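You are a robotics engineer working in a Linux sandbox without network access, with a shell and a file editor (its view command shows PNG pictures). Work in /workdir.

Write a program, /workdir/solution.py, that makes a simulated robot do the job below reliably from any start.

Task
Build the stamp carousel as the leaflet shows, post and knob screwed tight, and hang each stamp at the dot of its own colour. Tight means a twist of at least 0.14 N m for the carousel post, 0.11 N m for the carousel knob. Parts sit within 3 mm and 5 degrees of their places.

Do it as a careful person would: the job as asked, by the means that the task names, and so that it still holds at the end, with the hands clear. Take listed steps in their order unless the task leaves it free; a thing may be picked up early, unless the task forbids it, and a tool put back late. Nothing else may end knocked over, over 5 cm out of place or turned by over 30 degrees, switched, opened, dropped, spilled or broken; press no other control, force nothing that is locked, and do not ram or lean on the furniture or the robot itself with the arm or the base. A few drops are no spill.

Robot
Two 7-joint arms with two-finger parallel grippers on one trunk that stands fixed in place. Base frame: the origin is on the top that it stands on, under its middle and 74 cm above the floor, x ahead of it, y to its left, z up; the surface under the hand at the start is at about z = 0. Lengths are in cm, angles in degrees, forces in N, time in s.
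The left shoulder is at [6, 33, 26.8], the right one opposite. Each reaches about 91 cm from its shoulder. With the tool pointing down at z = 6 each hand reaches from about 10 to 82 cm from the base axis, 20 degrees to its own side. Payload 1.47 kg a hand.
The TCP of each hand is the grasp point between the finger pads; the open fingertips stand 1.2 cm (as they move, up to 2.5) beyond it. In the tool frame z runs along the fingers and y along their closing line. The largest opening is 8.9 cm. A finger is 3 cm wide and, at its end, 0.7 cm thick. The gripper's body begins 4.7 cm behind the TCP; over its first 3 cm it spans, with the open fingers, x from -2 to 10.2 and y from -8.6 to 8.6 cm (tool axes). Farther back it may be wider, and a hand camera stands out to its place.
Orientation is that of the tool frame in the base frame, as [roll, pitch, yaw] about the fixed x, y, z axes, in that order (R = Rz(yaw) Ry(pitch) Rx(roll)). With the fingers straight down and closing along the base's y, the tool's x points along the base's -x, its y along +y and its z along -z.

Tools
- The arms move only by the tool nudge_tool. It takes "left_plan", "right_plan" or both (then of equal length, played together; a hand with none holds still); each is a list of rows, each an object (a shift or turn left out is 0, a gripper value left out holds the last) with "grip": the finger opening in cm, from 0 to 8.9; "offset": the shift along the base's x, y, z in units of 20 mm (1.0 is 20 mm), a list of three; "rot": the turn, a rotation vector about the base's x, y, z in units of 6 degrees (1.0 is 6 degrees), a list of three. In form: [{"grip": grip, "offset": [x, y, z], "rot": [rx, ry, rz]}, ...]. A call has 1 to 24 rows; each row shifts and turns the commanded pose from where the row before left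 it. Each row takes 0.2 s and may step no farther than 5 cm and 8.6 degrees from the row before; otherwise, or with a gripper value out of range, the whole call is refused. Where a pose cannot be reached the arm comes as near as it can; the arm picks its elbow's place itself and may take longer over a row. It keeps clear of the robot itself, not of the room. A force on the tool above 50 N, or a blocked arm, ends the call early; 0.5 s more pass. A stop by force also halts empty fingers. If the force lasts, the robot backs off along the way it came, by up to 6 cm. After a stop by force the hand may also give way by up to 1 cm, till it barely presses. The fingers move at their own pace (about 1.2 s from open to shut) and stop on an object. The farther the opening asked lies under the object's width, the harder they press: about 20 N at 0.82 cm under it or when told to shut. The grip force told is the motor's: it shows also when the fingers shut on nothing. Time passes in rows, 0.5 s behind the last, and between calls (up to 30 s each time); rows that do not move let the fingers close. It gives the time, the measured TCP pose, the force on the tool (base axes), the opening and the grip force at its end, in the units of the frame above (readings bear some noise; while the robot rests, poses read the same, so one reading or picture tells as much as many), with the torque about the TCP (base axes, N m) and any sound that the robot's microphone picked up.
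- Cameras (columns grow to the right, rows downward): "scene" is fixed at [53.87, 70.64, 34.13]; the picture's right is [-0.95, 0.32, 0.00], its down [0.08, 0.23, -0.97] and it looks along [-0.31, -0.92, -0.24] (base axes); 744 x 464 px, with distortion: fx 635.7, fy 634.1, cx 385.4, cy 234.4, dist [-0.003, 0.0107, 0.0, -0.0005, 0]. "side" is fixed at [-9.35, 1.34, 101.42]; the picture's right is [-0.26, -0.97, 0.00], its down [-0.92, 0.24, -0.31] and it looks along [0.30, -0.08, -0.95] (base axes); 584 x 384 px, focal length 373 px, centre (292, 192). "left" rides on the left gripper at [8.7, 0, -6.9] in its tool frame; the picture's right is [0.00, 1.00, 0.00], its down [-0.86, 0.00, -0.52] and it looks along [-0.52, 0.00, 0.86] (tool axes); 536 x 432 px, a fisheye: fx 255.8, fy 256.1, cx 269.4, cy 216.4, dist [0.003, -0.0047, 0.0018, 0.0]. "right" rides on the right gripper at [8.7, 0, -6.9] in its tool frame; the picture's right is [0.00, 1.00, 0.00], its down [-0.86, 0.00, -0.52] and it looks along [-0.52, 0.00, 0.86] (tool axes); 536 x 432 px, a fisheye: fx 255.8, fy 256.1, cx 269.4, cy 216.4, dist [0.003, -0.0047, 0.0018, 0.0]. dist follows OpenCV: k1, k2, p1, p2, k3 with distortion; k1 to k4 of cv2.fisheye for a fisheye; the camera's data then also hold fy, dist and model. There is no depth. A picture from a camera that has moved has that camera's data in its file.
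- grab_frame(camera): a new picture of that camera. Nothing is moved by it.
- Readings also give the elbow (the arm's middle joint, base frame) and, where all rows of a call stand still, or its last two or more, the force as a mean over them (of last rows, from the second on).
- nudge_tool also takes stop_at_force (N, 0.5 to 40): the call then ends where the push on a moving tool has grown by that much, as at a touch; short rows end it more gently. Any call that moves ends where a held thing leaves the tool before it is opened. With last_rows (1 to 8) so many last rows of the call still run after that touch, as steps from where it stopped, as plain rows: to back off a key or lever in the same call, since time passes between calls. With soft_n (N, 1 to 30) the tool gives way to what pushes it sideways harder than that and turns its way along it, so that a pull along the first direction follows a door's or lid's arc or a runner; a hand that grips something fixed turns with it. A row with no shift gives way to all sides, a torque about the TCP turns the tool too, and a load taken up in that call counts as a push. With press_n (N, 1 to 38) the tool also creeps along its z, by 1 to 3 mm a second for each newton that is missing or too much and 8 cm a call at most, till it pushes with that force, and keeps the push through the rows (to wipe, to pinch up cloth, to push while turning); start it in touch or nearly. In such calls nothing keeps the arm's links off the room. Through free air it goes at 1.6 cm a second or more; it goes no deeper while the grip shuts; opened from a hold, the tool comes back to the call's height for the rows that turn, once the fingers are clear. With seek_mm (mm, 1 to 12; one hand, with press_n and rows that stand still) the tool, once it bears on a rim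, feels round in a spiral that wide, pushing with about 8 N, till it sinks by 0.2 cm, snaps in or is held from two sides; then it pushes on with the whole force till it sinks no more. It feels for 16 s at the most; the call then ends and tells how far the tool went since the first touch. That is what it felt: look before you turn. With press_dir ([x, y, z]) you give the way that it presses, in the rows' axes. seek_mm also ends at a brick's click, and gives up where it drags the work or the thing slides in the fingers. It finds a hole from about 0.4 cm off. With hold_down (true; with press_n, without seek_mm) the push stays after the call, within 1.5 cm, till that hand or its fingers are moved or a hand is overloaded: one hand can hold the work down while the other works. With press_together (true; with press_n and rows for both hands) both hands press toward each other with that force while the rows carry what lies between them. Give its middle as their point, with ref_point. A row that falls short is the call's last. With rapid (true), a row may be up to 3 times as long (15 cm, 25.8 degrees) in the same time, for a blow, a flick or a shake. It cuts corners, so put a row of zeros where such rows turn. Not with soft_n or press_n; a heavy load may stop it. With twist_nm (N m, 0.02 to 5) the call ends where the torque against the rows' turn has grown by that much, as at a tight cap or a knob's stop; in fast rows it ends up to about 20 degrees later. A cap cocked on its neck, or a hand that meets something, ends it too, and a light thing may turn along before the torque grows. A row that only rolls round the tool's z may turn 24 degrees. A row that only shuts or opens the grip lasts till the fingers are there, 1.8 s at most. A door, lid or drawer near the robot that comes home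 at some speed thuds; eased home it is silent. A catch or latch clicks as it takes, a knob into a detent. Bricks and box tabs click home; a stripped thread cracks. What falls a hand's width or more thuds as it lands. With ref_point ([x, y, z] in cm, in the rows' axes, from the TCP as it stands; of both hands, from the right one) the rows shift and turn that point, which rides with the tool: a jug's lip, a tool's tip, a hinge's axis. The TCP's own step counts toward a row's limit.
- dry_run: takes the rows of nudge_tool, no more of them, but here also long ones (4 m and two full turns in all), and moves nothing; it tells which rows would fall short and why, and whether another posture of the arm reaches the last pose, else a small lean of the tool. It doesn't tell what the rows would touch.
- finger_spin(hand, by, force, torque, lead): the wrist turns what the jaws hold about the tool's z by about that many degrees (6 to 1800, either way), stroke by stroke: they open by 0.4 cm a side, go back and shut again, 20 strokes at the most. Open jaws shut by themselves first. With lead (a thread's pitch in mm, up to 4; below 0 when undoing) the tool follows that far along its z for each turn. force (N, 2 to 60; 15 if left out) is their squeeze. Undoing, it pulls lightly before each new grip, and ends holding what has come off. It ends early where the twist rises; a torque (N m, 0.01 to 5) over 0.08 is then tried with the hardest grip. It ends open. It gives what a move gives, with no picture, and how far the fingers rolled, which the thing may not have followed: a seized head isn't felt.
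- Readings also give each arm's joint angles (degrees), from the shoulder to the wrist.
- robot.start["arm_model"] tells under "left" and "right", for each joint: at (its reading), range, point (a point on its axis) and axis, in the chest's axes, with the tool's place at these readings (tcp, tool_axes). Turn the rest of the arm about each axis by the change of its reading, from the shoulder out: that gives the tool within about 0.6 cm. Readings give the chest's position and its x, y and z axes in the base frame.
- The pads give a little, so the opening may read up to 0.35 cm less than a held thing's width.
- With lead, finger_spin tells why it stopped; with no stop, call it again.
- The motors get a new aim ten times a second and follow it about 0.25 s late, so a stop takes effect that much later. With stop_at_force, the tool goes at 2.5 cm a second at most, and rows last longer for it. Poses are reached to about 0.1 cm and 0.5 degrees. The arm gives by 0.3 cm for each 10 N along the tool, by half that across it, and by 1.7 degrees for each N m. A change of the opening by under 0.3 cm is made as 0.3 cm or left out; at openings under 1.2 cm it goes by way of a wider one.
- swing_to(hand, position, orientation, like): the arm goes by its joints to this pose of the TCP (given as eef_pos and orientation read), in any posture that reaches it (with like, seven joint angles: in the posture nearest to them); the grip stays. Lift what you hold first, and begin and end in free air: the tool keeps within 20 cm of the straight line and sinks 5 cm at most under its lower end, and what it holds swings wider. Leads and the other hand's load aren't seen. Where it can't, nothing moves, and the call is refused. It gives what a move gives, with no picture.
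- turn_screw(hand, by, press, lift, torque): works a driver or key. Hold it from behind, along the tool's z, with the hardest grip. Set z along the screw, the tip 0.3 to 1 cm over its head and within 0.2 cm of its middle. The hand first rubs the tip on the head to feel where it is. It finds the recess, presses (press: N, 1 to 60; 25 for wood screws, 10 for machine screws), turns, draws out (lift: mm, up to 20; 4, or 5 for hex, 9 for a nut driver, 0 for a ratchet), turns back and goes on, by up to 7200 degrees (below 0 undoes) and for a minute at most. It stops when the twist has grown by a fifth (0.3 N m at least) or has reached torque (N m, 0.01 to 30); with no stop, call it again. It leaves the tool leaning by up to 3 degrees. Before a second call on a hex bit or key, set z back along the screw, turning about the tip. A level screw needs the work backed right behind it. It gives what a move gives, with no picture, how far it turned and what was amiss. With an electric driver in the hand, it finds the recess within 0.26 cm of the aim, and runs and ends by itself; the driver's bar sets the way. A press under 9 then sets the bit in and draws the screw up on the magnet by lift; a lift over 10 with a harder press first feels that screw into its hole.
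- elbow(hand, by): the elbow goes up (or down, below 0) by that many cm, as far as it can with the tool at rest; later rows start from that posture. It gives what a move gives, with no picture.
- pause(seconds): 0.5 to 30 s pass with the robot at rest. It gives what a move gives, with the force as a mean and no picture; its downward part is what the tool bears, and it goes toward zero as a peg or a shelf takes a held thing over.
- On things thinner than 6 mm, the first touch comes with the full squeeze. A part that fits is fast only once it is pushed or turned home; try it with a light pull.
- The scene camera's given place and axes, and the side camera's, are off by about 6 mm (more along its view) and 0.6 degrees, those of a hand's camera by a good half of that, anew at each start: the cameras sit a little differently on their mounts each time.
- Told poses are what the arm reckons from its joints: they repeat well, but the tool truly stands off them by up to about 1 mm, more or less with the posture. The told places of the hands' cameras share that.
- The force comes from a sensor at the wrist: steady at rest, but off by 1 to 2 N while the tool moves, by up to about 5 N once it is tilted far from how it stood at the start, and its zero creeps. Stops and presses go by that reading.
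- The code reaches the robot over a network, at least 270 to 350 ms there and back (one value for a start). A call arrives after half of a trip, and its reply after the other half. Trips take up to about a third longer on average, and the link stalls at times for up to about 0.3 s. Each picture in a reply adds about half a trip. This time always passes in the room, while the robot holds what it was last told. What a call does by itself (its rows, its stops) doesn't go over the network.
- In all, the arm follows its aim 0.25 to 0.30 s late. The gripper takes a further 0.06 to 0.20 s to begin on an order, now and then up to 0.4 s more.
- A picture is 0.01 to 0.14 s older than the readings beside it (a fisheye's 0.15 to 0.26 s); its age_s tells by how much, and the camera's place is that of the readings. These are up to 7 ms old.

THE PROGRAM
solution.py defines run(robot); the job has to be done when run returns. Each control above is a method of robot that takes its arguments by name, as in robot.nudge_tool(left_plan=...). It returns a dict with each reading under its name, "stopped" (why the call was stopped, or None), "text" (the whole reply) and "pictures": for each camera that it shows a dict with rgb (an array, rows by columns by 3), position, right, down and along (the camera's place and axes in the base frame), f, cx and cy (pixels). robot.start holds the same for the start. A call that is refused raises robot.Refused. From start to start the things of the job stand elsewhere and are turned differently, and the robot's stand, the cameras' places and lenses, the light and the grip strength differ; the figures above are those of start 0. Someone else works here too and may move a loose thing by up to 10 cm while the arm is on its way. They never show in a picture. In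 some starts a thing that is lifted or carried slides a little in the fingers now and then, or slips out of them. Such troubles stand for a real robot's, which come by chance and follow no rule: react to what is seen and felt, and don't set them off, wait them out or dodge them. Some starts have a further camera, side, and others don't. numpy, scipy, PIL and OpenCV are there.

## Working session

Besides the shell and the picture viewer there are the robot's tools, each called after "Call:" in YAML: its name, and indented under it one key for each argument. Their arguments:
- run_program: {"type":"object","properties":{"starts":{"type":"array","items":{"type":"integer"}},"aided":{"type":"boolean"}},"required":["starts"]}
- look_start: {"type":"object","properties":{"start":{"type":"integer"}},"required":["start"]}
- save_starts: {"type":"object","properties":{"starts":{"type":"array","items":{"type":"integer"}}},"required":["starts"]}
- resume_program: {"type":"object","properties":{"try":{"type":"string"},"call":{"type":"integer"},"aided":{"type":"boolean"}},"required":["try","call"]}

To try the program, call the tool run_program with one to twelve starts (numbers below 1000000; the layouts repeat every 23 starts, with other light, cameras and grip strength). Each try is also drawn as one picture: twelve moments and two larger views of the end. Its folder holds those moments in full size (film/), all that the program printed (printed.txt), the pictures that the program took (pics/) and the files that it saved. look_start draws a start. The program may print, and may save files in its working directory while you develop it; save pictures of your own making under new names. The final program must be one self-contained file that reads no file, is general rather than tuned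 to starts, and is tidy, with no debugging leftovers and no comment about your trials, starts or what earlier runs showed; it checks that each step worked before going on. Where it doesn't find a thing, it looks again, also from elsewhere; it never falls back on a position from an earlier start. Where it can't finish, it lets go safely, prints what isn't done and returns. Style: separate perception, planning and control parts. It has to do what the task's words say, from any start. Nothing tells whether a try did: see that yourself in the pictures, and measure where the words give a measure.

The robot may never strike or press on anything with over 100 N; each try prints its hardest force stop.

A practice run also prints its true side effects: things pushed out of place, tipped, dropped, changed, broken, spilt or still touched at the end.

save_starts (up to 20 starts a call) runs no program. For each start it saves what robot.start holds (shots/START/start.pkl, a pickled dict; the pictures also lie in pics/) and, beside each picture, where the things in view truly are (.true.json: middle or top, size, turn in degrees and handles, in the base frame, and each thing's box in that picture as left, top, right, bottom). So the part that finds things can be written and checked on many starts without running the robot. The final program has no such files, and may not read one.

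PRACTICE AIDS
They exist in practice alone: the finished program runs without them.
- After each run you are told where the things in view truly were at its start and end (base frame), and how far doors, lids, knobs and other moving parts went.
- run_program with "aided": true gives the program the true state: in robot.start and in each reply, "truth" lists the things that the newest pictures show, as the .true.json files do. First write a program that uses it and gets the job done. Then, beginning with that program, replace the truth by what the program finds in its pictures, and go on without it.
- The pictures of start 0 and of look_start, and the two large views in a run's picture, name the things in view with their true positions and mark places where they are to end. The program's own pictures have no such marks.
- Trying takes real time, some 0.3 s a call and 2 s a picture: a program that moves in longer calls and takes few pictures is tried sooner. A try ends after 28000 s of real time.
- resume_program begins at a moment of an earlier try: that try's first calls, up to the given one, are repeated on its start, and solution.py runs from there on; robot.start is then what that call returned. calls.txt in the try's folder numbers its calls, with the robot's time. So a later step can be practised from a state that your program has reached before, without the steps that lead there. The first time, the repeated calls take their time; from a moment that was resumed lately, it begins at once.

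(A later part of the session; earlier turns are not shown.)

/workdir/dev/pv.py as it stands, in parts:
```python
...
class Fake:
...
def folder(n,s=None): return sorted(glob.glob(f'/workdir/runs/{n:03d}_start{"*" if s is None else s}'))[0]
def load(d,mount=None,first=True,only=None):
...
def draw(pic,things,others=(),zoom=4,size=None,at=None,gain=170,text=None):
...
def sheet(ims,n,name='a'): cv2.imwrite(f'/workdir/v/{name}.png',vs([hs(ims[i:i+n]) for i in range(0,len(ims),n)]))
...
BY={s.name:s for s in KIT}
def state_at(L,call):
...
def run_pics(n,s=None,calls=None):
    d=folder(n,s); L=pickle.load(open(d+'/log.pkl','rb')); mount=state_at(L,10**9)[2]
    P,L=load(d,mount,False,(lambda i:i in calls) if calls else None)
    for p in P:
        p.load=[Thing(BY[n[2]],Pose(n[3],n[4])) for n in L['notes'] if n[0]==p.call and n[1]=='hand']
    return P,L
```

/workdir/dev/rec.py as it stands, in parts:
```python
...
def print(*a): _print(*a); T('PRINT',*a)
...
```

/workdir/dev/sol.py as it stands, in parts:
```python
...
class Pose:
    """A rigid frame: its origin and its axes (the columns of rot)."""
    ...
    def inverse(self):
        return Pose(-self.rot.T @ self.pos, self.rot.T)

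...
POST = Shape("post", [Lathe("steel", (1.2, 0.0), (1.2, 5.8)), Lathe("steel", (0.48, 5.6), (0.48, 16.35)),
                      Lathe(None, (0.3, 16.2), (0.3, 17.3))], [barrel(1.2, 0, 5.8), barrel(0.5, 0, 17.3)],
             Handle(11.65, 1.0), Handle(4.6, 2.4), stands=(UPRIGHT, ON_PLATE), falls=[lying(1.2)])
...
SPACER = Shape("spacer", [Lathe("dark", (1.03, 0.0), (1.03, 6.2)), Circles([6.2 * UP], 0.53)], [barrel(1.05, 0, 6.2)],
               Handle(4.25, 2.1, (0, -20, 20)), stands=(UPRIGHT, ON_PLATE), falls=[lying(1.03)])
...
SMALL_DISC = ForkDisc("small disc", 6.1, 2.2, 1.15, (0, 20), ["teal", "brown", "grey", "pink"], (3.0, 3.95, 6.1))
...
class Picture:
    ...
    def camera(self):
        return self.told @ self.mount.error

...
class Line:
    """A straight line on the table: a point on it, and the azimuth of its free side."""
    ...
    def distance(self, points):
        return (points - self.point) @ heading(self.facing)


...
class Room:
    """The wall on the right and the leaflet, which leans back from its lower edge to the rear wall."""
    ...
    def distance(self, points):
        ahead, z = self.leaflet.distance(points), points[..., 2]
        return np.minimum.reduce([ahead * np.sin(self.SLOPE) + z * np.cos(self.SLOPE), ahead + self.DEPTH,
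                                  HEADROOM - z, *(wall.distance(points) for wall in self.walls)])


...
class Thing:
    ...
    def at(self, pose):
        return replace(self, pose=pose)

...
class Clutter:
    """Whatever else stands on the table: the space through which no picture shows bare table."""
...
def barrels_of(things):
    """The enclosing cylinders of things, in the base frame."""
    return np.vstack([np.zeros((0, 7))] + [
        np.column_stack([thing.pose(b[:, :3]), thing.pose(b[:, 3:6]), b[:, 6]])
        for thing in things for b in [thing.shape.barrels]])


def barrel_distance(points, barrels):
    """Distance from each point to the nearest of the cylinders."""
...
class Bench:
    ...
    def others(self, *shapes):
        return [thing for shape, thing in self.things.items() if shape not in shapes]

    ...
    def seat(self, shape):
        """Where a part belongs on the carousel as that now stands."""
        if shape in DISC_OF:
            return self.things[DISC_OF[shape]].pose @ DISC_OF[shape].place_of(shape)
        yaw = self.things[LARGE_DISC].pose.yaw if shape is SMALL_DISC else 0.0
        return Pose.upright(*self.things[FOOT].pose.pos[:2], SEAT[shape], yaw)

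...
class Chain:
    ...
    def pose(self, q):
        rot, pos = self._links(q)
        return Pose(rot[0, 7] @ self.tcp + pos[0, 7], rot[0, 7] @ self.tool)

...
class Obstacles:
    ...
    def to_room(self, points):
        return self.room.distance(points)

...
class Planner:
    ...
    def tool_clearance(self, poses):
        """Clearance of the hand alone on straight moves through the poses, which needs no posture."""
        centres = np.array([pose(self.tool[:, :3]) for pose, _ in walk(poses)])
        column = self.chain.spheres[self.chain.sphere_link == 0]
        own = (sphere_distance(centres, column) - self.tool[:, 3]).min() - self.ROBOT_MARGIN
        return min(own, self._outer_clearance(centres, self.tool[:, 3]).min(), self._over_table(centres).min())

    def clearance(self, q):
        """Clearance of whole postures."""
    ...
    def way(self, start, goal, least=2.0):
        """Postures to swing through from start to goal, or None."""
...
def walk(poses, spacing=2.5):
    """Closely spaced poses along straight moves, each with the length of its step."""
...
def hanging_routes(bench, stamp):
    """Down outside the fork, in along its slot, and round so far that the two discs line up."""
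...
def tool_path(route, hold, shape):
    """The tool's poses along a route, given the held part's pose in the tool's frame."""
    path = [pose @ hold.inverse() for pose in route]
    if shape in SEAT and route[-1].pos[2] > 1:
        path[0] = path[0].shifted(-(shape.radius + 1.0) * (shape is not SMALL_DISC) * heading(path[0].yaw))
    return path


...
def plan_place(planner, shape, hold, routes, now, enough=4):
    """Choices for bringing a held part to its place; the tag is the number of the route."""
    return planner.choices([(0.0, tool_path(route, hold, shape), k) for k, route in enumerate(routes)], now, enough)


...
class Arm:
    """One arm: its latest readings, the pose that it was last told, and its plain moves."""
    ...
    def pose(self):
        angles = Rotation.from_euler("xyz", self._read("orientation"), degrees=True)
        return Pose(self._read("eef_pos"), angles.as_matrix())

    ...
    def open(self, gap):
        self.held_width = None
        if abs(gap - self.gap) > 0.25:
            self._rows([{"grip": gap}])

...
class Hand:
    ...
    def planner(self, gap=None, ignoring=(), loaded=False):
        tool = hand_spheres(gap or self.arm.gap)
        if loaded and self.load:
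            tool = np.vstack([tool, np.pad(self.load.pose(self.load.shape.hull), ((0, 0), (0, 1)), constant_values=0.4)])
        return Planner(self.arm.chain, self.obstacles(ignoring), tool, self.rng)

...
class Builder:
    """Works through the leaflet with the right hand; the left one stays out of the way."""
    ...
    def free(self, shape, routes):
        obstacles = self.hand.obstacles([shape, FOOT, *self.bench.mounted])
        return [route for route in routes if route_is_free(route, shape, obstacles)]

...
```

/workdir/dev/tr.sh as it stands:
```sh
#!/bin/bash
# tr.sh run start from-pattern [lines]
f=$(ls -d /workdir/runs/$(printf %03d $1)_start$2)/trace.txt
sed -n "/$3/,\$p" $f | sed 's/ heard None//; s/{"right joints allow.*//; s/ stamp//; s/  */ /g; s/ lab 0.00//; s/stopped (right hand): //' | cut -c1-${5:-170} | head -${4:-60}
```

```bash
cd /workdir && cat > dev/t.py <<'E'
from pv import *
ims=[]
for s,calls in((1,[345,366,387]),(2,[287,319,338])):
  P,L=run_pics(21,s,calls)
  for p in P:
    th,mo,_,_=state_at(L,p.call-1)
    th.pop(p.load[0].shape,None)
    show=[th[k] for k in (POST,SPACER,SMALL_DISC) if k in mo]
    ims.append(draw(p,show,[t for t in th.values() if t not in show],zoom=1.4,size=(400,400),at=p.camera((0,0,9)),text=(s,p.call)))
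sheet(ims,3)
E
cd dev && python3 t.py
```

```text
(no output)
```

View /workdir/v/a.png

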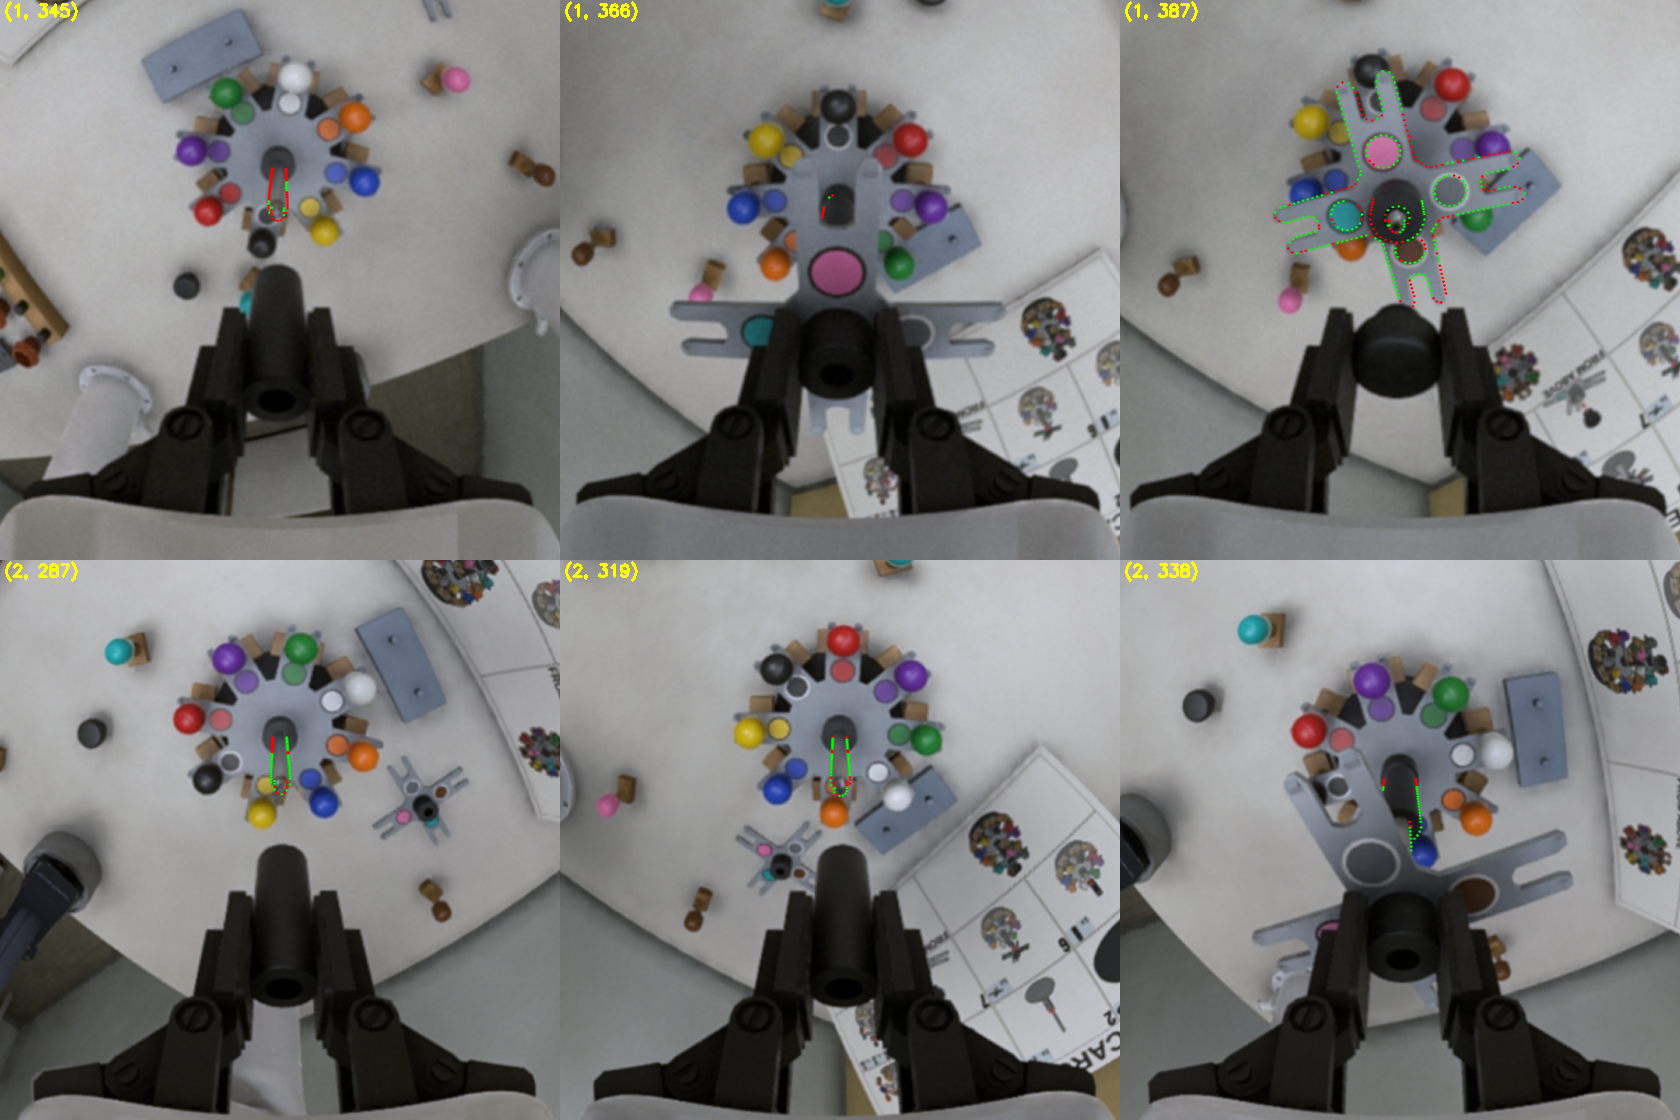

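```bash
cd /workdir && cat > dev/t.py <<'E'
from pv import *
d=folder(21,2); L=pickle.load(open(d+'/log.pkl','rb'))
arm=Arm(Fake(L['start']),'right')
for i in list(range(277,286))+list(range(529,537)):
    n,kw,c=L['calls'][i-1]
    print(i,n,np.round(kw.get('position',0),1),np.round(kw.get('like',0)),'->',c.get('right_joint angles'),c.get('right_elbow'),c.get('clock'),str(c.get('stopped') or c.get('refused') or '')[:40])
print({k:v for k,v in L['calls'][532][2].items() if not k.startswith('left')})
st=state_at(L,533)[3]; print(st['bench']['walls'],st['bench']['leaflet'])
E
cd dev && python3 t.py; cat ../src/22_room.py | head -48; ls ../runs/021_start2/film
```

```text
277 nudge_tool 0 0 -> [-21.7, -22.3, 72.8, 156.3, -142.4, -36.7, 108.3] [-1.21, -24.82, 54.48] 676.9 
278 nudge_tool 0 0 -> [-22.0, -22.2, 73.2, 156.3, -142.4, -36.4, 108.3] [-1.11, -24.69, 54.5] 678.5 
279 nudge_tool 0 0 -> [-8.6, -34.8, 53.7, 151.6, -146.1, -55.8, 109.0] [-7.4, -26.7, 52.61] 681.0 
280 swing_to [42.1  3.6 34.9] [ -3. -31.  45. 140. -65.   9.  46.] -> None None None it found no way there; nothing moved
281 swing_to [27.7  4.6 22.4] [  -6.  -33.   49.  146. -106.  -23.   77.] -> [-6.3, -33.2, 49.9, 145.7, -105.3, -23.7, 77.5] [-6.7, -27.6, 53.22] 683.5 
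282 swing_to [42.1  3.6 34.9] [ -3. -31.  45. 140. -65.   9.  46.] -> None None None it found no way there; nothing moved
283 swing_to [35.6  6.6 29.7] [ -4. -32.  47. 143. -85.  -7.  62.] -> [-5.4, -32.4, 48.1, 142.6, -85.9, -8.0, 62.6] [-6.3, -27.9, 53.4] 685.6 
284 swing_to [42.1  3.6 34.9] [ -3. -31.  45. 140. -65.   9.  46.] -> [-2.6, -30.5, 44.9, 139.9, -64.6, 9.3, 45.1] [-5.51, -28.8, 53.9] 687.0 
285 swing_to [31.5 -6.  28.1] [  3. -26.  36. 128.  16.  74. -18.] -> [2.5, -26.9, 37.0, 128.2, 16.3, 74.5, -18.3] [-3.61, -30.18, 54.8] 689.8 
529 grab_frame 0 0 -> None None None 
530 swing_to [ 18.5 -22.8  21.1] [ -9. -86.  25. 166.  30.  98. -87.] -> [-4.9, -84.5, 23.5, 166.5, 28.6, 96.2, -83.8] [-22.39, -28.52, 34.39] 1141.8 
531 pause 0 0 -> [-4.9, -84.3, 23.7, 166.3, 28.5, 96.2, -83.8] [-22.39, -28.49, 34.5] 1143.1 
532 grab_frame 0 0 -> None None None 
533 swing_to [ 18.2 -35.5  55.3] [ -29. -111.   21.  150.  -14.   63. -110.] -> [11.3, -80.0, 24.2, 159.0, -7.3, 103.3, -78.7] [-21.91, -36.38, 36.59] 1145.9 stopped (right hand): the arm was blocke
534 swing_to [25.  -2.9 37.3] [ -2. -38.  38. 118.  27.  91. -58.] -> [-2.8, -38.0, 39.2, 117.4, 26.9, 91.2, -58.5] [-8.58, -29.0, 52.41] 1148.0 
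535 pause 0 0 -> [-2.7, -38.2, 39.0, 117.6, 27.1, 91.0, -58.7] [-8.71, -28.99, 52.38] 1149.3 
536 grab_frame 0 0 -> None None None 
{'stopped': 'stopped (right hand): the arm was blocked (forearm on something outside); the commanded pose is now the measured one', 'clock': 1145.9, 'right_eef_pos': [17.24, -33.19, 27.62], 'right_orientation': [175.8, 30.9, 91.1], 'right_contact_force': [-0.9, 0.0, 0.2], 'right_moment': [0.03, -0.08, 0.03], 'right_finger_gap': 0.0, 'right_finger_force': 23.0, 'right_joint angles': [11.3, -80.0, 24.2, 159.0, -7.3, 103.3, -78.7], 'right_elbow': [-21.91, -36.38, 36.59], 'the right forearm leant on something, up to 45 N': '', 'chest position': [-0.01, -0.01, 26.79], 'chest axes': [[1.0, 0.0, -0.0001], [0.0, 1.0, -0.0002], [0.0001, 0.0002, 1.0]], 'hardest press of base, trunk or arm so far': '34 N', 'stops so far': 1, 'stopped (right hand)': 'the arm was blocked (forearm on something outside); the commanded pose is now the measured one', 'pictures': {}}
[(array([ 25.  , -46.75,   0.  ]), np.float64(90.0))] (array([ 50.5 , -10.75,   0.  ]), np.float64(182.0))
@dataclass(frozen=True)
class Line:
    """A straight line on the table: a point on it, and the azimuth of its free side."""
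    point: np.ndarray
    facing: float

    def distance(self, points):
        return (points - self.point) @ heading(self.facing)


@dataclass(frozen=True)
class Room:
    """The wall on the right and the leaflet, which leans back from its lower edge to the rear wall."""
    walls: tuple
    leaflet: Line = Line(np.array([47.0, 0.0, 0.0]), 180.0)
    SLOPE = np.radians(60.0)
    DEPTH = 15.0

    @staticmethod
    def around(body):
        """The tightest room that the robot could stand in as it does."""
        walls = []
        for facing in (80.0, 100.0):
            reach = (body[:, :3] @ heading(facing) - body[:, 3]).min() - 2.5
            walls.append(Line(reach * heading(facing), facing))
        return Room(tuple(walls))

    def distance(self, points):
        ahead, z = self.leaflet.distance(points), points[..., 2]
        return np.minimum.reduce([ahead * np.sin(self.SLOPE) + z * np.cos(self.SLOPE), ahead + self.DEPTH,
                                  HEADROOM - z, *(wall.distance(points) for wall in self.walls)])


def find_wall(pictures):
    """The nearest long straight edge on the right of the table, or None."""
    cell, depth, frame = 0.25, 60.0, Pose.upright(25.0, -38.0, yaw=-90.0)
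    sideways = np.arange(-27, 27, 0.75)
    points = frame(grid(np.arange(-6, depth + 6, cell), sideways))
    total, count = np.zeros(points.shape[:2]), np.zeros(points.shape[:2])
    for picture in pictures:
        pixels = picture.project(points)
        step = 1.5 * unit(picture.project(points + (0, 0.1, 0)) - pixels)
        near, far = picture.sample(pixels + step), picture.sample(pixels - step)
        contrast = norm(near - far) / (norm(near + far) / 2 + 0.4)
        seen = picture.shows(points)
        total += seen * ndimage.maximum_filter1d(seen * contrast ** 2 / (contrast ** 2 + 0.06 ** 2), 3, 0)
        count += seen
    offsets, angles = np.arange(0, depth, cell), np.arange(-12, 12.1, 0.5)
00_0s.png
01_24s.png
02_86s.png
03_110s.png
04_138s.png
05_300s.png
06_394s.png
07_492s.png
08_609s.png
09_753s.png
10_980s.png
11_1150s.png
```

```bash
cd /workdir && cat > dev/t_sw.py <<'E'
from pv import *
rows=[]
for d in sorted(glob.glob('/workdir/runs/*')):
    if int(os.path.basename(d)[:3])<int(sys.argv[1]) or not os.path.exists(d+'/log.pkl'): continue
    L=pickle.load(open(d+'/log.pkl','rb')); q={s:np.array(L['start'][s+'_joint angles']) for s in('left','right')}
    for i,(n,kw,c) in enumerate(L['calls'],1):
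        if n=='swing_to' and kw['hand']=='right' and 'like' in kw:
            like=np.array(kw['like'])
            rows.append((os.path.basename(d),i,q['right'],like,np.array(c['right_joint angles']) if 'refused' not in c else None,bool(c.get('stopped'))))
        if 'right_joint angles' in c: q={s:np.array(c[s+'_joint angles']) for s in('left','right')}
print(len(rows),'swings; refused',sum(r[4] is None for r in rows))
np.set_printoptions(precision=0,suppress=True,linewidth=200)
ok=[r for r in rows if r[4] is not None and not r[5]]
dev=np.array([np.abs(r[4]-r[3]).max() for r in ok]); print(np.percentile(dev,[50,90,99]).tolist())
for k in np.argsort(-dev)[:14]: r=ok[k]; print(r[0],r[1],r[3].astype(int),(r[4]-r[3]).astype(int))
print('refused')
for r in rows:
    if r[4] is None: print(r[0],r[1],r[2].astype(int),r[3].astype(int))
A=np.array([r[3] for r in ok]); print(np.percentile(A,[0,1,5,50,95,99,100],0).astype(int))
arm=Arm(Fake(L['start']),'right'); print(arm.chain.low,arm.chain.high)
E
cd dev && python3 t_sw.py 18; cat ../src/50_kin.py
```

```text
691 swings; refused 20
[1.1386135955181764, 3.5156023678902644, 6.27029994734514]
020_start2 40 [ 48   0  24 136   0  42 -91] [-10   0  10   0   0   0   0]
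021_start2 40 [ 48   0  24 136   0  42 -91] [-10   0  10   0   0   0   0]
021_start1 457 [ 11  -3  48 112   0  74 149] [ 9  0 -8  0  0  0  0]
020_start2 71 [ 45   1  25 136   5  42 -97] [-7  0  7  0  0  0  0]
018_start15 38 [-18   0 -35 110  -3  74 147] [-6  0  6  0  0  0  0]
021_start1 222 [-70   0 130 128   0  51 -61] [ 6  0 -6  0  0  0  0]
021_start3 137 [ 81  -1 -29 102  11  99  94] [-6  0  6  0  0  0  0]
021_start1 314 [ 42   7  12 119 -72  53 -93] [-5  0  6  0  0  0  0]
020_start2 13 [ 23  -6  35 115   0  73 148] [ 6  0 -5  0  0  0  0]
019_start6 8 [ 27  -4  32 114   0  73 149] [ 6  0 -5  0  0  0  0]
020_start2 180 [   3  -34   60  137 -154    0   40] [ 1  1 -2  0  4  0 -5]
021_start2 126 [ -5 -43  52 143 -55  -5 109] [ 0  0  0  0  5  0 -5]
021_start2 225 [ 32  -4  27 133   2  50  81] [-5  0  4  0  0  0  0]
021_start3 117 [ 14  -6 -27 114  25 107  38] [-4  0  4  0  0  0  0]
refused
021_start1 132 [ -17  -41   57  137 -144  -71  -12] [ -5 -15  52 128 -76  -9   0]
021_start1 134 [ -11  -27   54  132 -112  -40   -5] [ -5 -15  52 128 -76  -9   0]
021_start1 137 [ -5 -15  52 128 -76  -9   0] [  6  10  47 120  -9  53  13]
021_start1 138 [ -5 -15  52 128 -76  -9   0] [  0  -2  49 124 -42  21   6]
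021_start1 591 [   2  -62   14  161   15   84 -148] [  0 -97   1 142  13  71  19]
021_start1 593 [  1 -79   7 152  13  77 -64] [  0 -97   1 142  13  71  19]
021_start2 198 [   0   36   94  128  -42   63 -140] [-60 -12 121  91  54  27 -56]
021_start2 280 [  -8  -34   53  151 -146  -55  109] [ -2 -30  44 139 -65   9  45]
021_start2 282 [  -6  -33   49  145 -105  -23   77] [ -2 -30  44 139 -65   9  45]
021_start3 165 [  45  -38  -33  157  155  -57 -107] [ 37 -26 -18 151  77  -3 -77]
021_start3 167 [ 42 -32 -26 154 116 -31 -92] [ 37 -26 -18 151  77  -3 -77]
021_start3 250 [ 117  -43  -35  138  156  -80 -108] [ 80 -44 -34 138  66   0   1]
021_start3 252 [ 97 -42 -34 138 113 -38 -55] [ 80 -44 -34 138  66   0   1]
021_start3 300 [ 34 -37 -46 153 149 -58 149] [ 16 -24 -14 147  76  -4 148]
021_start3 302 [ 23 -30 -29 149 114 -30 147] [ 16 -24 -14 147  76  -4 148]
021_start3 322 [ 43 -13  32 142   9  50 -78] [ -3 -26  32 132 -75 -20  17]
021_start3 324 [ 20 -19  32 136 -32  14 -31] [ -3 -26  32 132 -75 -20  17]
021_start3 327 [  0 -25  31 132 -74 -19  15] [ -50  -38   33  122 -159  -91  113]
021_start3 328 [  0 -25  31 132 -74 -19  15] [ -25  -32   32  127 -116  -55   64]
021_start3 381 [-30 -47  62 141 -90 -27 116] [-31 -51  52 142 -51   8  78]
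[[ -94  -97  -69   70 -162  -91 -160]
 [ -78  -73  -44   86 -145  -68 -157]
 [ -53  -63  -24   95  -69  -17 -149]
 [   3  -30   31  136    8   74  -12]
 [  52   19   66  156   43   90  148]
 [  73   37  117  166  111  107  151]
 [ 120   50  141  173  156  127  160]]
[-175. -116. -175.   -3. -175.  -95. -175.] [175. 118. 175. 181. 175. 178. 175.]
# =============================================================================
# Planning
# =============================================================================

class Chain:
    """Kinematics of one arm; every method works on many postures at once."""

    def __init__(self, model, chest):
        points, axes = np.array(model["point"], float), unit(model["axis"])
        tcp, tool = np.array(model["tcp"], float), np.array(model["tool_axes"], float)
        for i, reading in enumerate(model["at"]):
            back = turn(axes[i], -reading)
            points[i + 1:] = (points[i + 1:] - points[i]) @ back.T + points[i]
            axes[i + 1:] = axes[i + 1:] @ back.T
            tcp, tool = back @ (tcp - points[i]) + points[i], tool @ back.T
        self.points, self.axes, self.tcp = points + chest, axes, tcp + chest
        self.tool = Rotation.from_matrix(tool.T).as_matrix()
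        self.low, self.high = np.array(model["range"], float).T
        self.shoulder = self.points[0]
        self._skew = np.array([np.cross(np.eye(3), axis) for axis in axes])
        mirror = np.array([1, np.sign(self.shoulder[1]), 1])
        parts = [(link, beads(self.shoulder + mirror * a, self.shoulder + mirror * b, radius))
                 for link, a, b, radius in LINK_CAPSULES]
        self.sphere_link = np.concatenate([[link] * len(s) for link, s in parts])
        self.spheres = np.vstack([s for _, s in parts])

    def _links(self, q):
        q = np.radians(np.atleast_2d(q))
        rot, pos = np.empty((len(q), 8, 3, 3)), np.zeros((len(q), 8, 3))
        rot[:, 0] = np.eye(3)
        for i, k in enumerate(self._skew):
            a = q[:, i, None, None]
            rot[:, i + 1] = rot[:, i] @ (np.eye(3) + np.sin(a) * k + (1 - np.cos(a)) * (k @ k))
            pos[:, i + 1] = pos[:, i] + (rot[:, i] - rot[:, i + 1]) @ self.points[i]
        return rot, pos

    def pose(self, q):
        rot, pos = self._links(q)
        return Pose(rot[0, 7] @ self.tcp + pos[0, 7], rot[0, 7] @ self.tool)

    def bodies(self, q, tool_spheres):
        """Centres of the links' spheres and of the tool's spheres."""
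        rot, pos = self._links(q)
        link = self.sphere_link
        arm = np.einsum("nkij,kj->nki", rot[:, link], self.spheres[:, :3]) + pos[:, link]
        local = tool_spheres[:, :3] @ self.tool.T + self.tcp
        return arm, local @ rot[:, 7].transpose(0, 2, 1) + pos[:, 7, None]

    def solve(self, q, pos, rot, rounds=24):
        """Postures near q that put the tool at (pos, rot), and which of them truly do."""
        q, lever = np.array(np.atleast_2d(q), float), 20.0
        for left in range(rounds, -1, -1):
            link_rot, link_pos = self._links(q)
            tcp = link_rot[:, 7] @ self.tcp + link_pos[:, 7]
            off = rot @ (link_rot[:, 7] @ self.tool).transpose(0, 2, 1)
            twist = Rotation.from_matrix(off).as_rotvec()
            error = np.hstack([pos - tcp, lever * twist])
            if left == 0 or norm(error).max() < 0.01:
                break
            axes = np.einsum("nkij,kj->nki", link_rot[:, :7], self.axes)
            pivots = np.einsum("nkij,kj->nki", link_rot[:, :7], self.points) + link_pos[:, :7]
            jac = np.concatenate([np.cross(axes, tcp[:, None] - pivots), lever * axes], 2)
            gram = jac.transpose(0, 2, 1) @ jac + 0.5 * np.eye(6)
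            step = (jac @ np.linalg.solve(gram, error[..., None]))[..., 0]
            step *= np.minimum(1, 0.6 / np.abs(step).max(1, keepdims=True).clip(1e-9))
            q = wrap(q + np.degrees(step))
        return q, norm(error) < 0.05

    def slack(self, q):
        """Degrees between each posture and the nearest end of a joint's range."""
        return np.minimum(q - self.low, self.high - q).min(-1)

    def seeds(self, target, count, rng):
        """Varied elbow-up postures that face the target."""
        sign = self.axes[0, 2]
        bearing = azimuth(target - self.shoulder)
        swivel = rng.uniform(-110, 110, count)
        flipped = np.arange(count) % 2 == 1
        return wrap(np.column_stack([
            sign * bearing + swivel, rng.uniform(-45, 45, count), -swivel,
            rng.uniform(70, 160, count), np.where(flipped, 180, 0) + rng.uniform(-50, 50, count),
            np.where(flipped, -1, 1) * rng.uniform(15, 80, count), rng.uniform(-180, 180, count)]))
```

```bash
cd /workdir && dev/tr.sh 21 1 "hang the green" 75 | grep -v "inhand.*d \[ *-\?0.0\|refit large\|~ nudge" | head -42; for s in 1 2 3; do grep -h "wrench\|finger_spin\|lower\|refit foot True" runs/021_start$s/trace.txt | sed 's/ heard None//; s/  */ /g' | cut -c1-150 | head -16; done; grep -h mounted runs/021_*/trace.txt | awk '{$1="";$2="";$4="";print}' | sed 's/  */ /g' | cut -c1-75 | paste - - | head -20
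```

```text
[231] ===== hang the green cpu 44 clock 546.5
[236] refit green True d [0.13 0.1 0. ] yaw -0.6 tilt 0.0 sup 0.66 paint 0.99 lab 1.02
[236] take green [ 32.13 -31.65 0. ] y179.4 t0.0 side 0 lean 0
[244] inhand green d [ 0.17 -0.02 -0.13] [ 0.12 -0.65 -1.09] sup 0.66
[248] inhand green d [ 0.1 0.04 -0.1 ] [ 0.1 -0.08 -0.1 ] sup 0.70
[250] release green off [-0.03 0.08 0.17] F [-0.1 0.7 0.5]
[251] PRINT Trying to hang the green: the arm has no free way there.
[255] refit green True d [-0.2 0. 0. ] yaw 0.3 tilt 0.0 sup 0.63 paint 1.08 lab 1.32
[255] take green [29.8 16.25 0. ] y30.3 t0.0 side 15 lean 0
[262] inhand green d [ 0.27 0.01 -0.28] [-0.08 -1.38 1.1 ] sup 0.70
[267] release green off [0.03 0.02 0.22] F [-0.2 0.8 0.3]
[268] PRINT Trying to hang the green: the arm has no free way there.
[272] refit green True d [ 0.05 -0.14 0. ] yaw -0.1 tilt 0.0 sup 0.70 paint 1.08 lab 1.64
[272] take green [32.05 16.11 0. ] y89.9 t0.0 side 0 lean 0
[279] inhand green d [ 0.14 -0.01 -0.16] [ 0.06 -1.06 -0.44] sup 0.72
[285] release green off [0.07 0.03 0.19] F [-0.3 0.5 0.7]
[286] PRINT Trying to hang the green: the arm has no free way there.
[290] refit green True d [-0.11 -0.05 0. ] yaw -0.8 tilt 0.0 sup 0.62 paint 1.08 lab 1.93
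[290] take green [29.89 16.2 0. ] y29.2 t0.0 side 15 lean 0
[299] inhand green d [ 0.1 -0.01 -0.13] [ 0.26 0.44 -0.63] sup 0.66
[303] inhand green d [ 0.13 0.02 -0.08] [ 0.02 -1.28 0.03] sup 0.73
[306] release green off [ 0.07 -0.11 0.07] F [-0.1 0.5 0.7]
[310] mounted green True rel [-0.11 -0.08 0.1 ] [ 0.83 -1.04 1.24] sup 0.71 paint 0.98
[310] ===== hang the yellow cpu 51 clock 692.3
[313] refit yellow True d [ 0.07 -0.07 0. ] yaw -1.1 tilt 0.0 sup 0.66 paint 1.06 lab 0.45
[317] refit yellow True d [0.01 0.11 0. ] yaw 1.0 tilt 0.0 sup 0.71 paint 1.08 lab 0.69
[317] take yellow [16.91 21.31 0. ] y26.8 t0.0 side -150 lean 0
[325] inhand yellow d [ 0.15 0.05 -0.2 ] [-0.35 -0.27 -0.1 ] sup 0.60
[328] release yellow off [ 0.12 -0.03 0.04] F [0.2 0.3 1.4]
[332] mounted yellow True rel [-0.12 0.02 0.11] [ 0.14 -0.12 0.97] sup 0.77 paint 1.03
[332] ===== put the spacer on cpu 53 clock 734.4
[337] refit spacer True d [-0.06 -0.11 -0. ] yaw 0.0 tilt 0.0 sup 0.94 paint 1.08
[337] take spacer [43.9 -8.67 0. ] y0.0 t0.0 side 0 lean 0
[345] refit foot True d [ 0.21 0.12 -0. ] yaw 0.0 tilt 0.0 sup 0.70 paint 0.62
[349] lower 8.43 xy [0.01 0.02] F [0.1 0.3 0.2] M [-0.12 0.01 -0.02]
[351] lower -0.04 xy [-0.12 -0.07] F [0. 0.3 0.8] M [-0.08 0.02 -0.01]
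[351] release spacer off [-0.12 -0.07 -0.04] F [0. 0.3 0.8]
[352] ===== put the small disc on cpu 54 clock 778.9
[358] refit small disc True d [-0.02 -0.14 0. ] yaw 0.0 tilt 0.0 sup 0.63 paint 0.99
[358] take small disc [ 44.72 -22.68 0. ] y94.4 t0.0 side -90 lean 0
[366] refit foot True d [-0. -0.07 0. ] yaw 0.0 tilt 0.0 sup 0.45 paint 0.77
[370] lower 0.10 xy [ 0.02 -0.01] F [0.2 0.8 1.1] M [-0.08 0.02 -0.01]
[61] refit foot True d [ 0.06 -0.01 -0. ] yaw 0.0 tilt 0.0 sup 0.91 paint 1.08 lab 0.00
[65] lower 0.57 xy [ 0.06 -0.02] F [-0.6 -2.5 1.1] M [-0.01 -0.02 -0.02]
[67] ~ finger_spin [31.14, -3.56, 15.37] [-0.3, 0.0, 0.5] {'fingers rolled': 900.0, 'strokes': 6}
[68] ~ finger_spin it turns too hard, or the strokes slip, at about 0.13 N m [31.13, -3.63, 15.12] [-0.1, 0.1, 0.6] {'fingers rolled': 528.0, 'strokes
[74] refit foot True d [-0.41 -0.03 -0. ] yaw 0.0 tilt 0.0 sup 0.76 paint 1.08 lab 0.00
[78] wrench 0.176 M [0. 0. 0.19] F [-0.4 -3. 1.3]
[79] wrench 0.236 M [-0.04 -0.02 0.25] F [-0.1 -2.9 1. ]
[93] refit foot True d [-0.12 -0.03 0. ] yaw 0.0 tilt 0.0 sup 0.94 paint 1.08 lab 0.00
[97] lower 0.10 xy [0.05 0.03] F [-0.4 -1.3 1.3] M [ 0.07 -0.06 0.12]
[345] refit foot True d [ 0.21 0.12 -0. ] yaw 0.0 tilt 0.0 sup 0.70 paint 0.62 lab 0.00
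[349] lower 8.43 xy [0.01 0.02] F [0.1 0.3 0.2] M [-0.12 0.01 -0.02]
[351] lower -0.04 xy [-0.12 -0.07] F [0. 0.3 0.8] M [-0.08 0.02 -0.01]
[366] refit foot True d [-0. -0.07 0. ] yaw 0.0 tilt 0.0 sup 0.45 paint 0.77 lab 0.00
[370] lower 0.10 xy [ 0.02 -0.01] F [0.2 0.8 1.1] M [-0.08 0.02 -0.01]
[58] refit foot True d [-0.02 0.01 -0. ] yaw 0.0 tilt 0.0 sup 0.95 paint 1.08 lab 0.00
[60] lower 0.84 xy [-0.09 0.02] F [-0.1 0.1 0.3] M [-0.02 0.1 0.01]
[62] ~ finger_spin [32.74, -4.41, 15.4] [0.4, -0.1, 0.2] {'fingers rolled': 900.0, 'strokes': 6}
[63] ~ finger_spin [32.8, -4.37, 15.1] [0.1, -0.3, 0.3] {'fingers rolled': 757.0, 'strokes': 9}
[69] refit foot True d [-0.02 -0.01 -0. ] yaw 0.0 tilt 0.0 sup 0.72 paint 1.08 lab 0.00
[73] wrench 0.145 M [0. 0.06 0.14] F [ 0.8 0.5 -0.3]
[74] wrench 0.175 M [-0.02 0.03 0.17] F [0.2 0.9 0.3]
[75] wrench 0.186 M [0. 0.05 0.18] F [ 0.4 1. -0.3]
[76] wrench 0.193 M [-0.01 0.04 0.19] F [-1.3 1.6 1. ]
[77] wrench 0.241 M [-0.01 0.11 0.24] F [-1.8 1.8 0.9]
[93] refit foot True d [0.04 0.04 0. ] yaw 0.0 tilt 0.0 sup 0.98 paint 1.08 lab 0.00
[97] lower 0.07 xy [-0.07 -0.03] F [-0.7 0.4 -0.1] M [-0.14 0.03 -0.09]
[319] refit foot True d [ 0.04 0.03 -0. ] yaw 0.0 tilt 0.0 sup 0.59 paint 0.61 lab 0.00
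[323] lower -0.04 xy [ 0.01 -0.06] F [-0.7 -1.1 0.6] M [ 0.04 -0.07 0. ]
[75] refit foot True d [ 0.05 0.01 -0. ] yaw 0.0 tilt 0.0 sup 0.91 paint 1.08 lab 0.00
[77] lower 0.78 xy [0.03 0.08] F [ 0. -0.1 0.3] M [0.02 0.04 0.02]
[79] ~ finger_spin [33.66, -24.85, 15.39] [-0.4, -0.1, -0.2] {'fingers rolled': 900.0, 'strokes': 6}
[80] ~ finger_spin [33.67, -24.87, 15.2] [-0.2, 0.2, 0.9] {'fingers rolled': 900.0, 'strokes': 9}
[81] ~ finger_spin it turns too hard, or the strokes slip, at about 0.10 N m [33.58, -24.88, 15.16] [-0.1, -0.1, 0.8] {'fingers rolled': 100.0, 'strok
[88] refit foot True d [-0.15 -0.09 -0. ] yaw 0.0 tilt 0.0 sup 0.68 paint 1.08 lab 0.00
[92] wrench 0.037 M [ 0.03 -0.01 0.03] F [1.2 0.7 0.4]
[93] wrench 0.052 M [0.01 0. 0.05] F [0.3 0.2 0.3]
[94] wrench 0.125 M [0.01 0.05 0.12] F [0.9 0.4 0.2]
[95] wrench 0.093 M [ 0. -0.01 0.09] F [0.6 0.1 0.3]
[96] wrench 0.105 M [0.07 0.02 0.1 ] F [ 1. 0.5 -0.2]
[97] wrench -0.069 M [-0.03 0.03 -0.08] F [ 0.4 3. -0.1]
[98] wrench 0.106 M [0.06 0. 0.09] F [1.6 3.4 0.4]
[99] wrench 0.153 M [0.03 0.02 0.14] F [0.8 3.6 0.6]
[100] wrench 0.113 M [ 0.02 -0.03 0.1 ] F [1.2 3. 0.1]
[101] wrench 0.193 M [0.02 0.03 0.18] F [1.5 3. 0.4]
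 blue True rel [0.03 0.04 0.12] [ 0.43 -0.25 0.69] sup 0.76 paint 1.07	 purple True rel [-0.14 0. 0.04] [-1.01 -0.58 -0.63] sup 0.69 paint 1.01
 white True rel [-0.01 0.02 0.12] [0.23 0.72 0.69] sup 0.67 paint 0.90	 black True rel [ 0.11 -0.05 0.02] [-0.43 -0.09 -0.48] sup 0.78 paint 1.08
 orange True rel [-0.01 -0.05 0.03] [-0.04 0.43 0.42] sup 0.84 paint 1.03	 red True rel [-0. -0.03 0.08] [0.81 0.52 0.25] sup 0.76 paint 1.06
 green True rel [-0.11 -0.08 0.1 ] [ 0.83 -1.04 1.24] sup 0.71 paint 0.98	 yellow True rel [-0.12 0.02 0.11] [ 0.14 -0.12 0.97] sup 0.77 paint 1.03
 blue True rel [-0.1 0.06 -0.01] [-0.7 0.15 0.42] sup 0.76 paint 0.96	 purple True rel [ 0.03 -0.01 0. ] [-0.8 -0.61 -0.17] sup 0.71 paint 1.08
 white True rel [0.11 0.07 0.08] [ 0.25 1.01 -0.5 ] sup 0.62 paint 0.92	 black True rel [-0.07 -0.09 0.02] [ 0.95 -0.54 0.43] sup 0.69 paint 1.08
 orange True rel [-0.09 -0.09 0.07] [ 0.6 -0.12 2.25] sup 0.79 paint 1.00	 red True rel [0.1 0.03 0.17] [ 0.49 -0.38 1.63] sup 0.78 paint 0.95
 green True rel [-0.14 0. 0.07] [ 0.75 -1.19 0.21] sup 0.80 paint 1.02	 yellow True rel [-0.06 0.03 0.18] [ 0.64 -0.49 0.02] sup 0.74 paint 0.95
 blue True rel [-0.14 -0.08 0.06] [ 0.97 -0.12 -0.49] sup 0.69 paint 1.01	 purple True rel [0.17 0.01 0.13] [0.54 0.71 0.05] sup 0.70 paint 1.08
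 white True rel [ 0.34 -0.06 0.15] [-0.19 1.2 1.03] sup 0.69 paint 0.89	 white True rel [ 0.34 -0.08 0.15] [0.06 0.99 1.45] sup 0.59 paint 0.79
 white True rel [-0.01 -0.03 0.2 ] [0.32 1.28 0.94] sup 0.66 paint 0.89	 black True rel [-0.11 -0.03 0.03] [-0.46 -0.13 0.96] sup 0.74 paint 0.87
 orange True rel [-0.15 0.07 0.02] [-0.58 -1.09 1.31] sup 0.76 paint 1.04	 red True rel [-0.08 -0.02 0.1 ] [-0.35 0.98 0.35] sup 0.68 paint 1.08
 green True rel [ 0.02 0.13 -0.03] [-0.23 0.47 -0.18] sup 0.78 paint 0.90	 yellow True rel [-0.19 0.02 0.16] [ 0.84 -0.19 1.17] sup 0.77 paint 1.02
 yellow True rel [-0.11 0.06 0.04] [-0.35 0.26 0.55] sup 0.72 paint 0.99	 yellow True rel [0.24 0.03 0.1 ] [-0.27 -0.15 0.82] sup 0.81 paint 1.04
 yellow True rel [0.21 0.03 0.13] [-0.79 -0.36 0.46] sup 0.81 paint 1.00	 yellow True rel [-0.15 0.06 0.07] [-0.59 0.63 -0.06] sup 0.76 paint 0.95
```

```bash
cd /workdir && cat >> dev/pv.py <<'E'
def restore(L,call):
    "a Builder (no robot) as it was after that call"
    things,mounted,mount,st=state_at(L,call); b=Builder(Fake(L['start'])); B=b.bench; s=st['bench']
    B.things,B.mounted,B.calibrated=things,mounted,True
    B.room=Room(tuple(Line(*w) for w in s['walls']),Line(*s['leaflet']))
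    if s['clutter']: B.clutter=Clutter.__new__(Clutter); vars(B.clutter).update(s['clutter'])
    b.hand.mount.error=mount.error; b.stale=False
    c=next(c for _,_,c in L['calls'][call-1::-1] if 'right_eef_pos' in c); b.arm.reading=b.idle.arm.reading=c; b.arm.aim=b.arm.pose
    return b
def log(n,s=None): return pickle.load(open(folder(n,s)+'/log.pkl','rb'))
E
cat > dev/t.py <<'E'
from pv import *
L=log(21,1); b=restore(L,240); sh=BY['green stamp']; print([c[0] for c in L['calls'][236:244]])
t=b.bench.things.pop(sh); b.hand.load=t.at(L and (Pose(np.array(L['calls'][238][2]['right_eef_pos']),b.arm.pose.rot).inverse()@t.pose))
print(b.hand.load.pose.pos,b.arm.joints,b.arm.gap)
for k in range(3):
    pl=b.hand.planner(b.arm.gap+1.7); routes=b.free(sh,hanging_routes(b.bench,sh)); print(len(routes))
    print([pl.tool_clearance(tool_path(r,b.hand.load.pose,sh)) for r in routes])
    ch=plan_place(pl,sh,b.hand.load.pose,routes,b.arm.joints); print([(round(c[0],1),c[1].round()) for c in ch])
    pl=b.hand.planner(None,loaded=True)
    for c in ch: print(pl.clearance(c[1]),pl.way(b.arm.joints,c[1]))
print(routes[0][0].pos)
E
cd dev && python3 t.py
```

```text
['nudge_tool', 'nudge_tool', 'nudge_tool', 'nudge_tool', 'swing_to', 'swing_to', 'pause', 'grab_frame']
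[ 0.01 -0.05  7.48] [-42.9 -51.8  44.4 160.5  36.9  66.7 152.2] 2.3
1
[np.float64(0.012853600359875816)]
[(np.float64(2.0), array([ -9.,   8.,  54., 123.,  -8.,  52.,  33.])), (np.float64(2.0), array([ 17.,   5.,  27., 123.,  -3.,  52.,  30.]))]
[0.3] [array([-12.34,   0.98,  55.61, 117.95,  -1.02,  61.55,  28.14]), array([ -9.31,   7.76,  53.6 , 123.39,  -8.  ,  52.31,  33.34])]
[0.3] [array([ 16.02,   0.62,  27.06, 117.97,  -0.42,  61.53,  27.67]), array([ 16.69,   5.21,  26.78, 123.48,  -3.09,  51.95,  29.67])]
1
[np.float64(0.012853600359875816)]
[(np.float64(2.0), array([-59., -39.,  92., 121.,  44.,  66.,  -4.])), (np.float64(2.1), array([ 33.,   5.,  11., 123.,  -1.,  52.,  28.]))]
[0.3] [array([-55.54, -36.81,  84.03, 115.53,  38.4 ,  73.21,  -1.5 ]), array([-59.39, -39.14,  91.64, 120.55,  43.66,  65.8 ,  -4.27])]
[0.3] [array([ 32.41,   0.56,  10.61, 117.96,  -0.22,  61.53,  27.52]), array([ 32.63,   4.73,  10.54, 123.5 ,  -1.21,  51.9 ,  28.27])]
1
[np.float64(0.012853600359875816)]
[(np.float64(1.9), array([-60., -46.,  89., 120.,  49.,  70.,  -8.])), (np.float64(2.0), array([ 23.,   5.,  21., 123.,  -2.,  52.,  29.]))]
[0.3] [array([-59.56, -45.83,  89.04, 119.83,  49.49,  70.34,  -8.07])]
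[0.3] [array([ 22.2 ,   0.59,  20.85, 117.96,  -0.34,  61.53,  27.61]), array([ 22.67,   4.97,  20.68, 123.49,  -2.34,  51.93,  29.11])]
[40.32 -1.    8.35]
```

```bash
cd /workdir && cat >> dev/t.py <<'E'
pl=b.hand.planner(b.arm.gap+1.7); path=tool_path(routes[0],b.hand.load.pose,sh); print('---',b.bench.seat(sh).pos,b.bench.room.leaflet)
for pose,_ in walk(path):
    c=pose(pl.tool[:,:3]); o=pl.obstacles
    d=np.array([barrel_distance(c,o.barrels)-.3,o.clutter.distance(c)-.8,o.to_room(c)-1.5])-pl.tool[:,3]
    k=np.unravel_index(d.argmin(),d.shape); print(d.min().round(2),k[0],pl.tool[k[1]],c[k[1]],[t.shape.name for t in b.bench.others() if barrel_distance(c[k[1]][None],barrels_of([t]))[0]<pl.tool[k[1],3]+.7])
E
cd dev && python3 t.py | sed -n '/---/,$p'
```

```text
--- [37.21 -1.85  3.35] Line(point=array([53.74, -7.1 ,  0.  ]), facing=np.float64(185.0))
4.38 0 [-1.1   2.4   1.89  0.5 ] [39.9  -3.65 13.94] []
3.13 0 [-1.1   2.4   1.89  0.5 ] [39.9  -3.65 11.94] []
1.34 0 [-1.1  -2.4   1.89  0.5 ] [38.61  0.97  9.93] []
1.15 0 [-1.1  -2.4   1.89  0.5 ] [37.06  0.55  9.93] []
0.46 0 [-1.1   2.4   1.89  0.5 ] [36.8  -4.5   9.94] []
0.46 0 [-1.1   2.4   1.89  0.5 ] [36.8  -4.5   9.94] []
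0.01 0 [-4.4  0.  -9.8  2.1] [32.97 -3.06 20.63] ['post']
```

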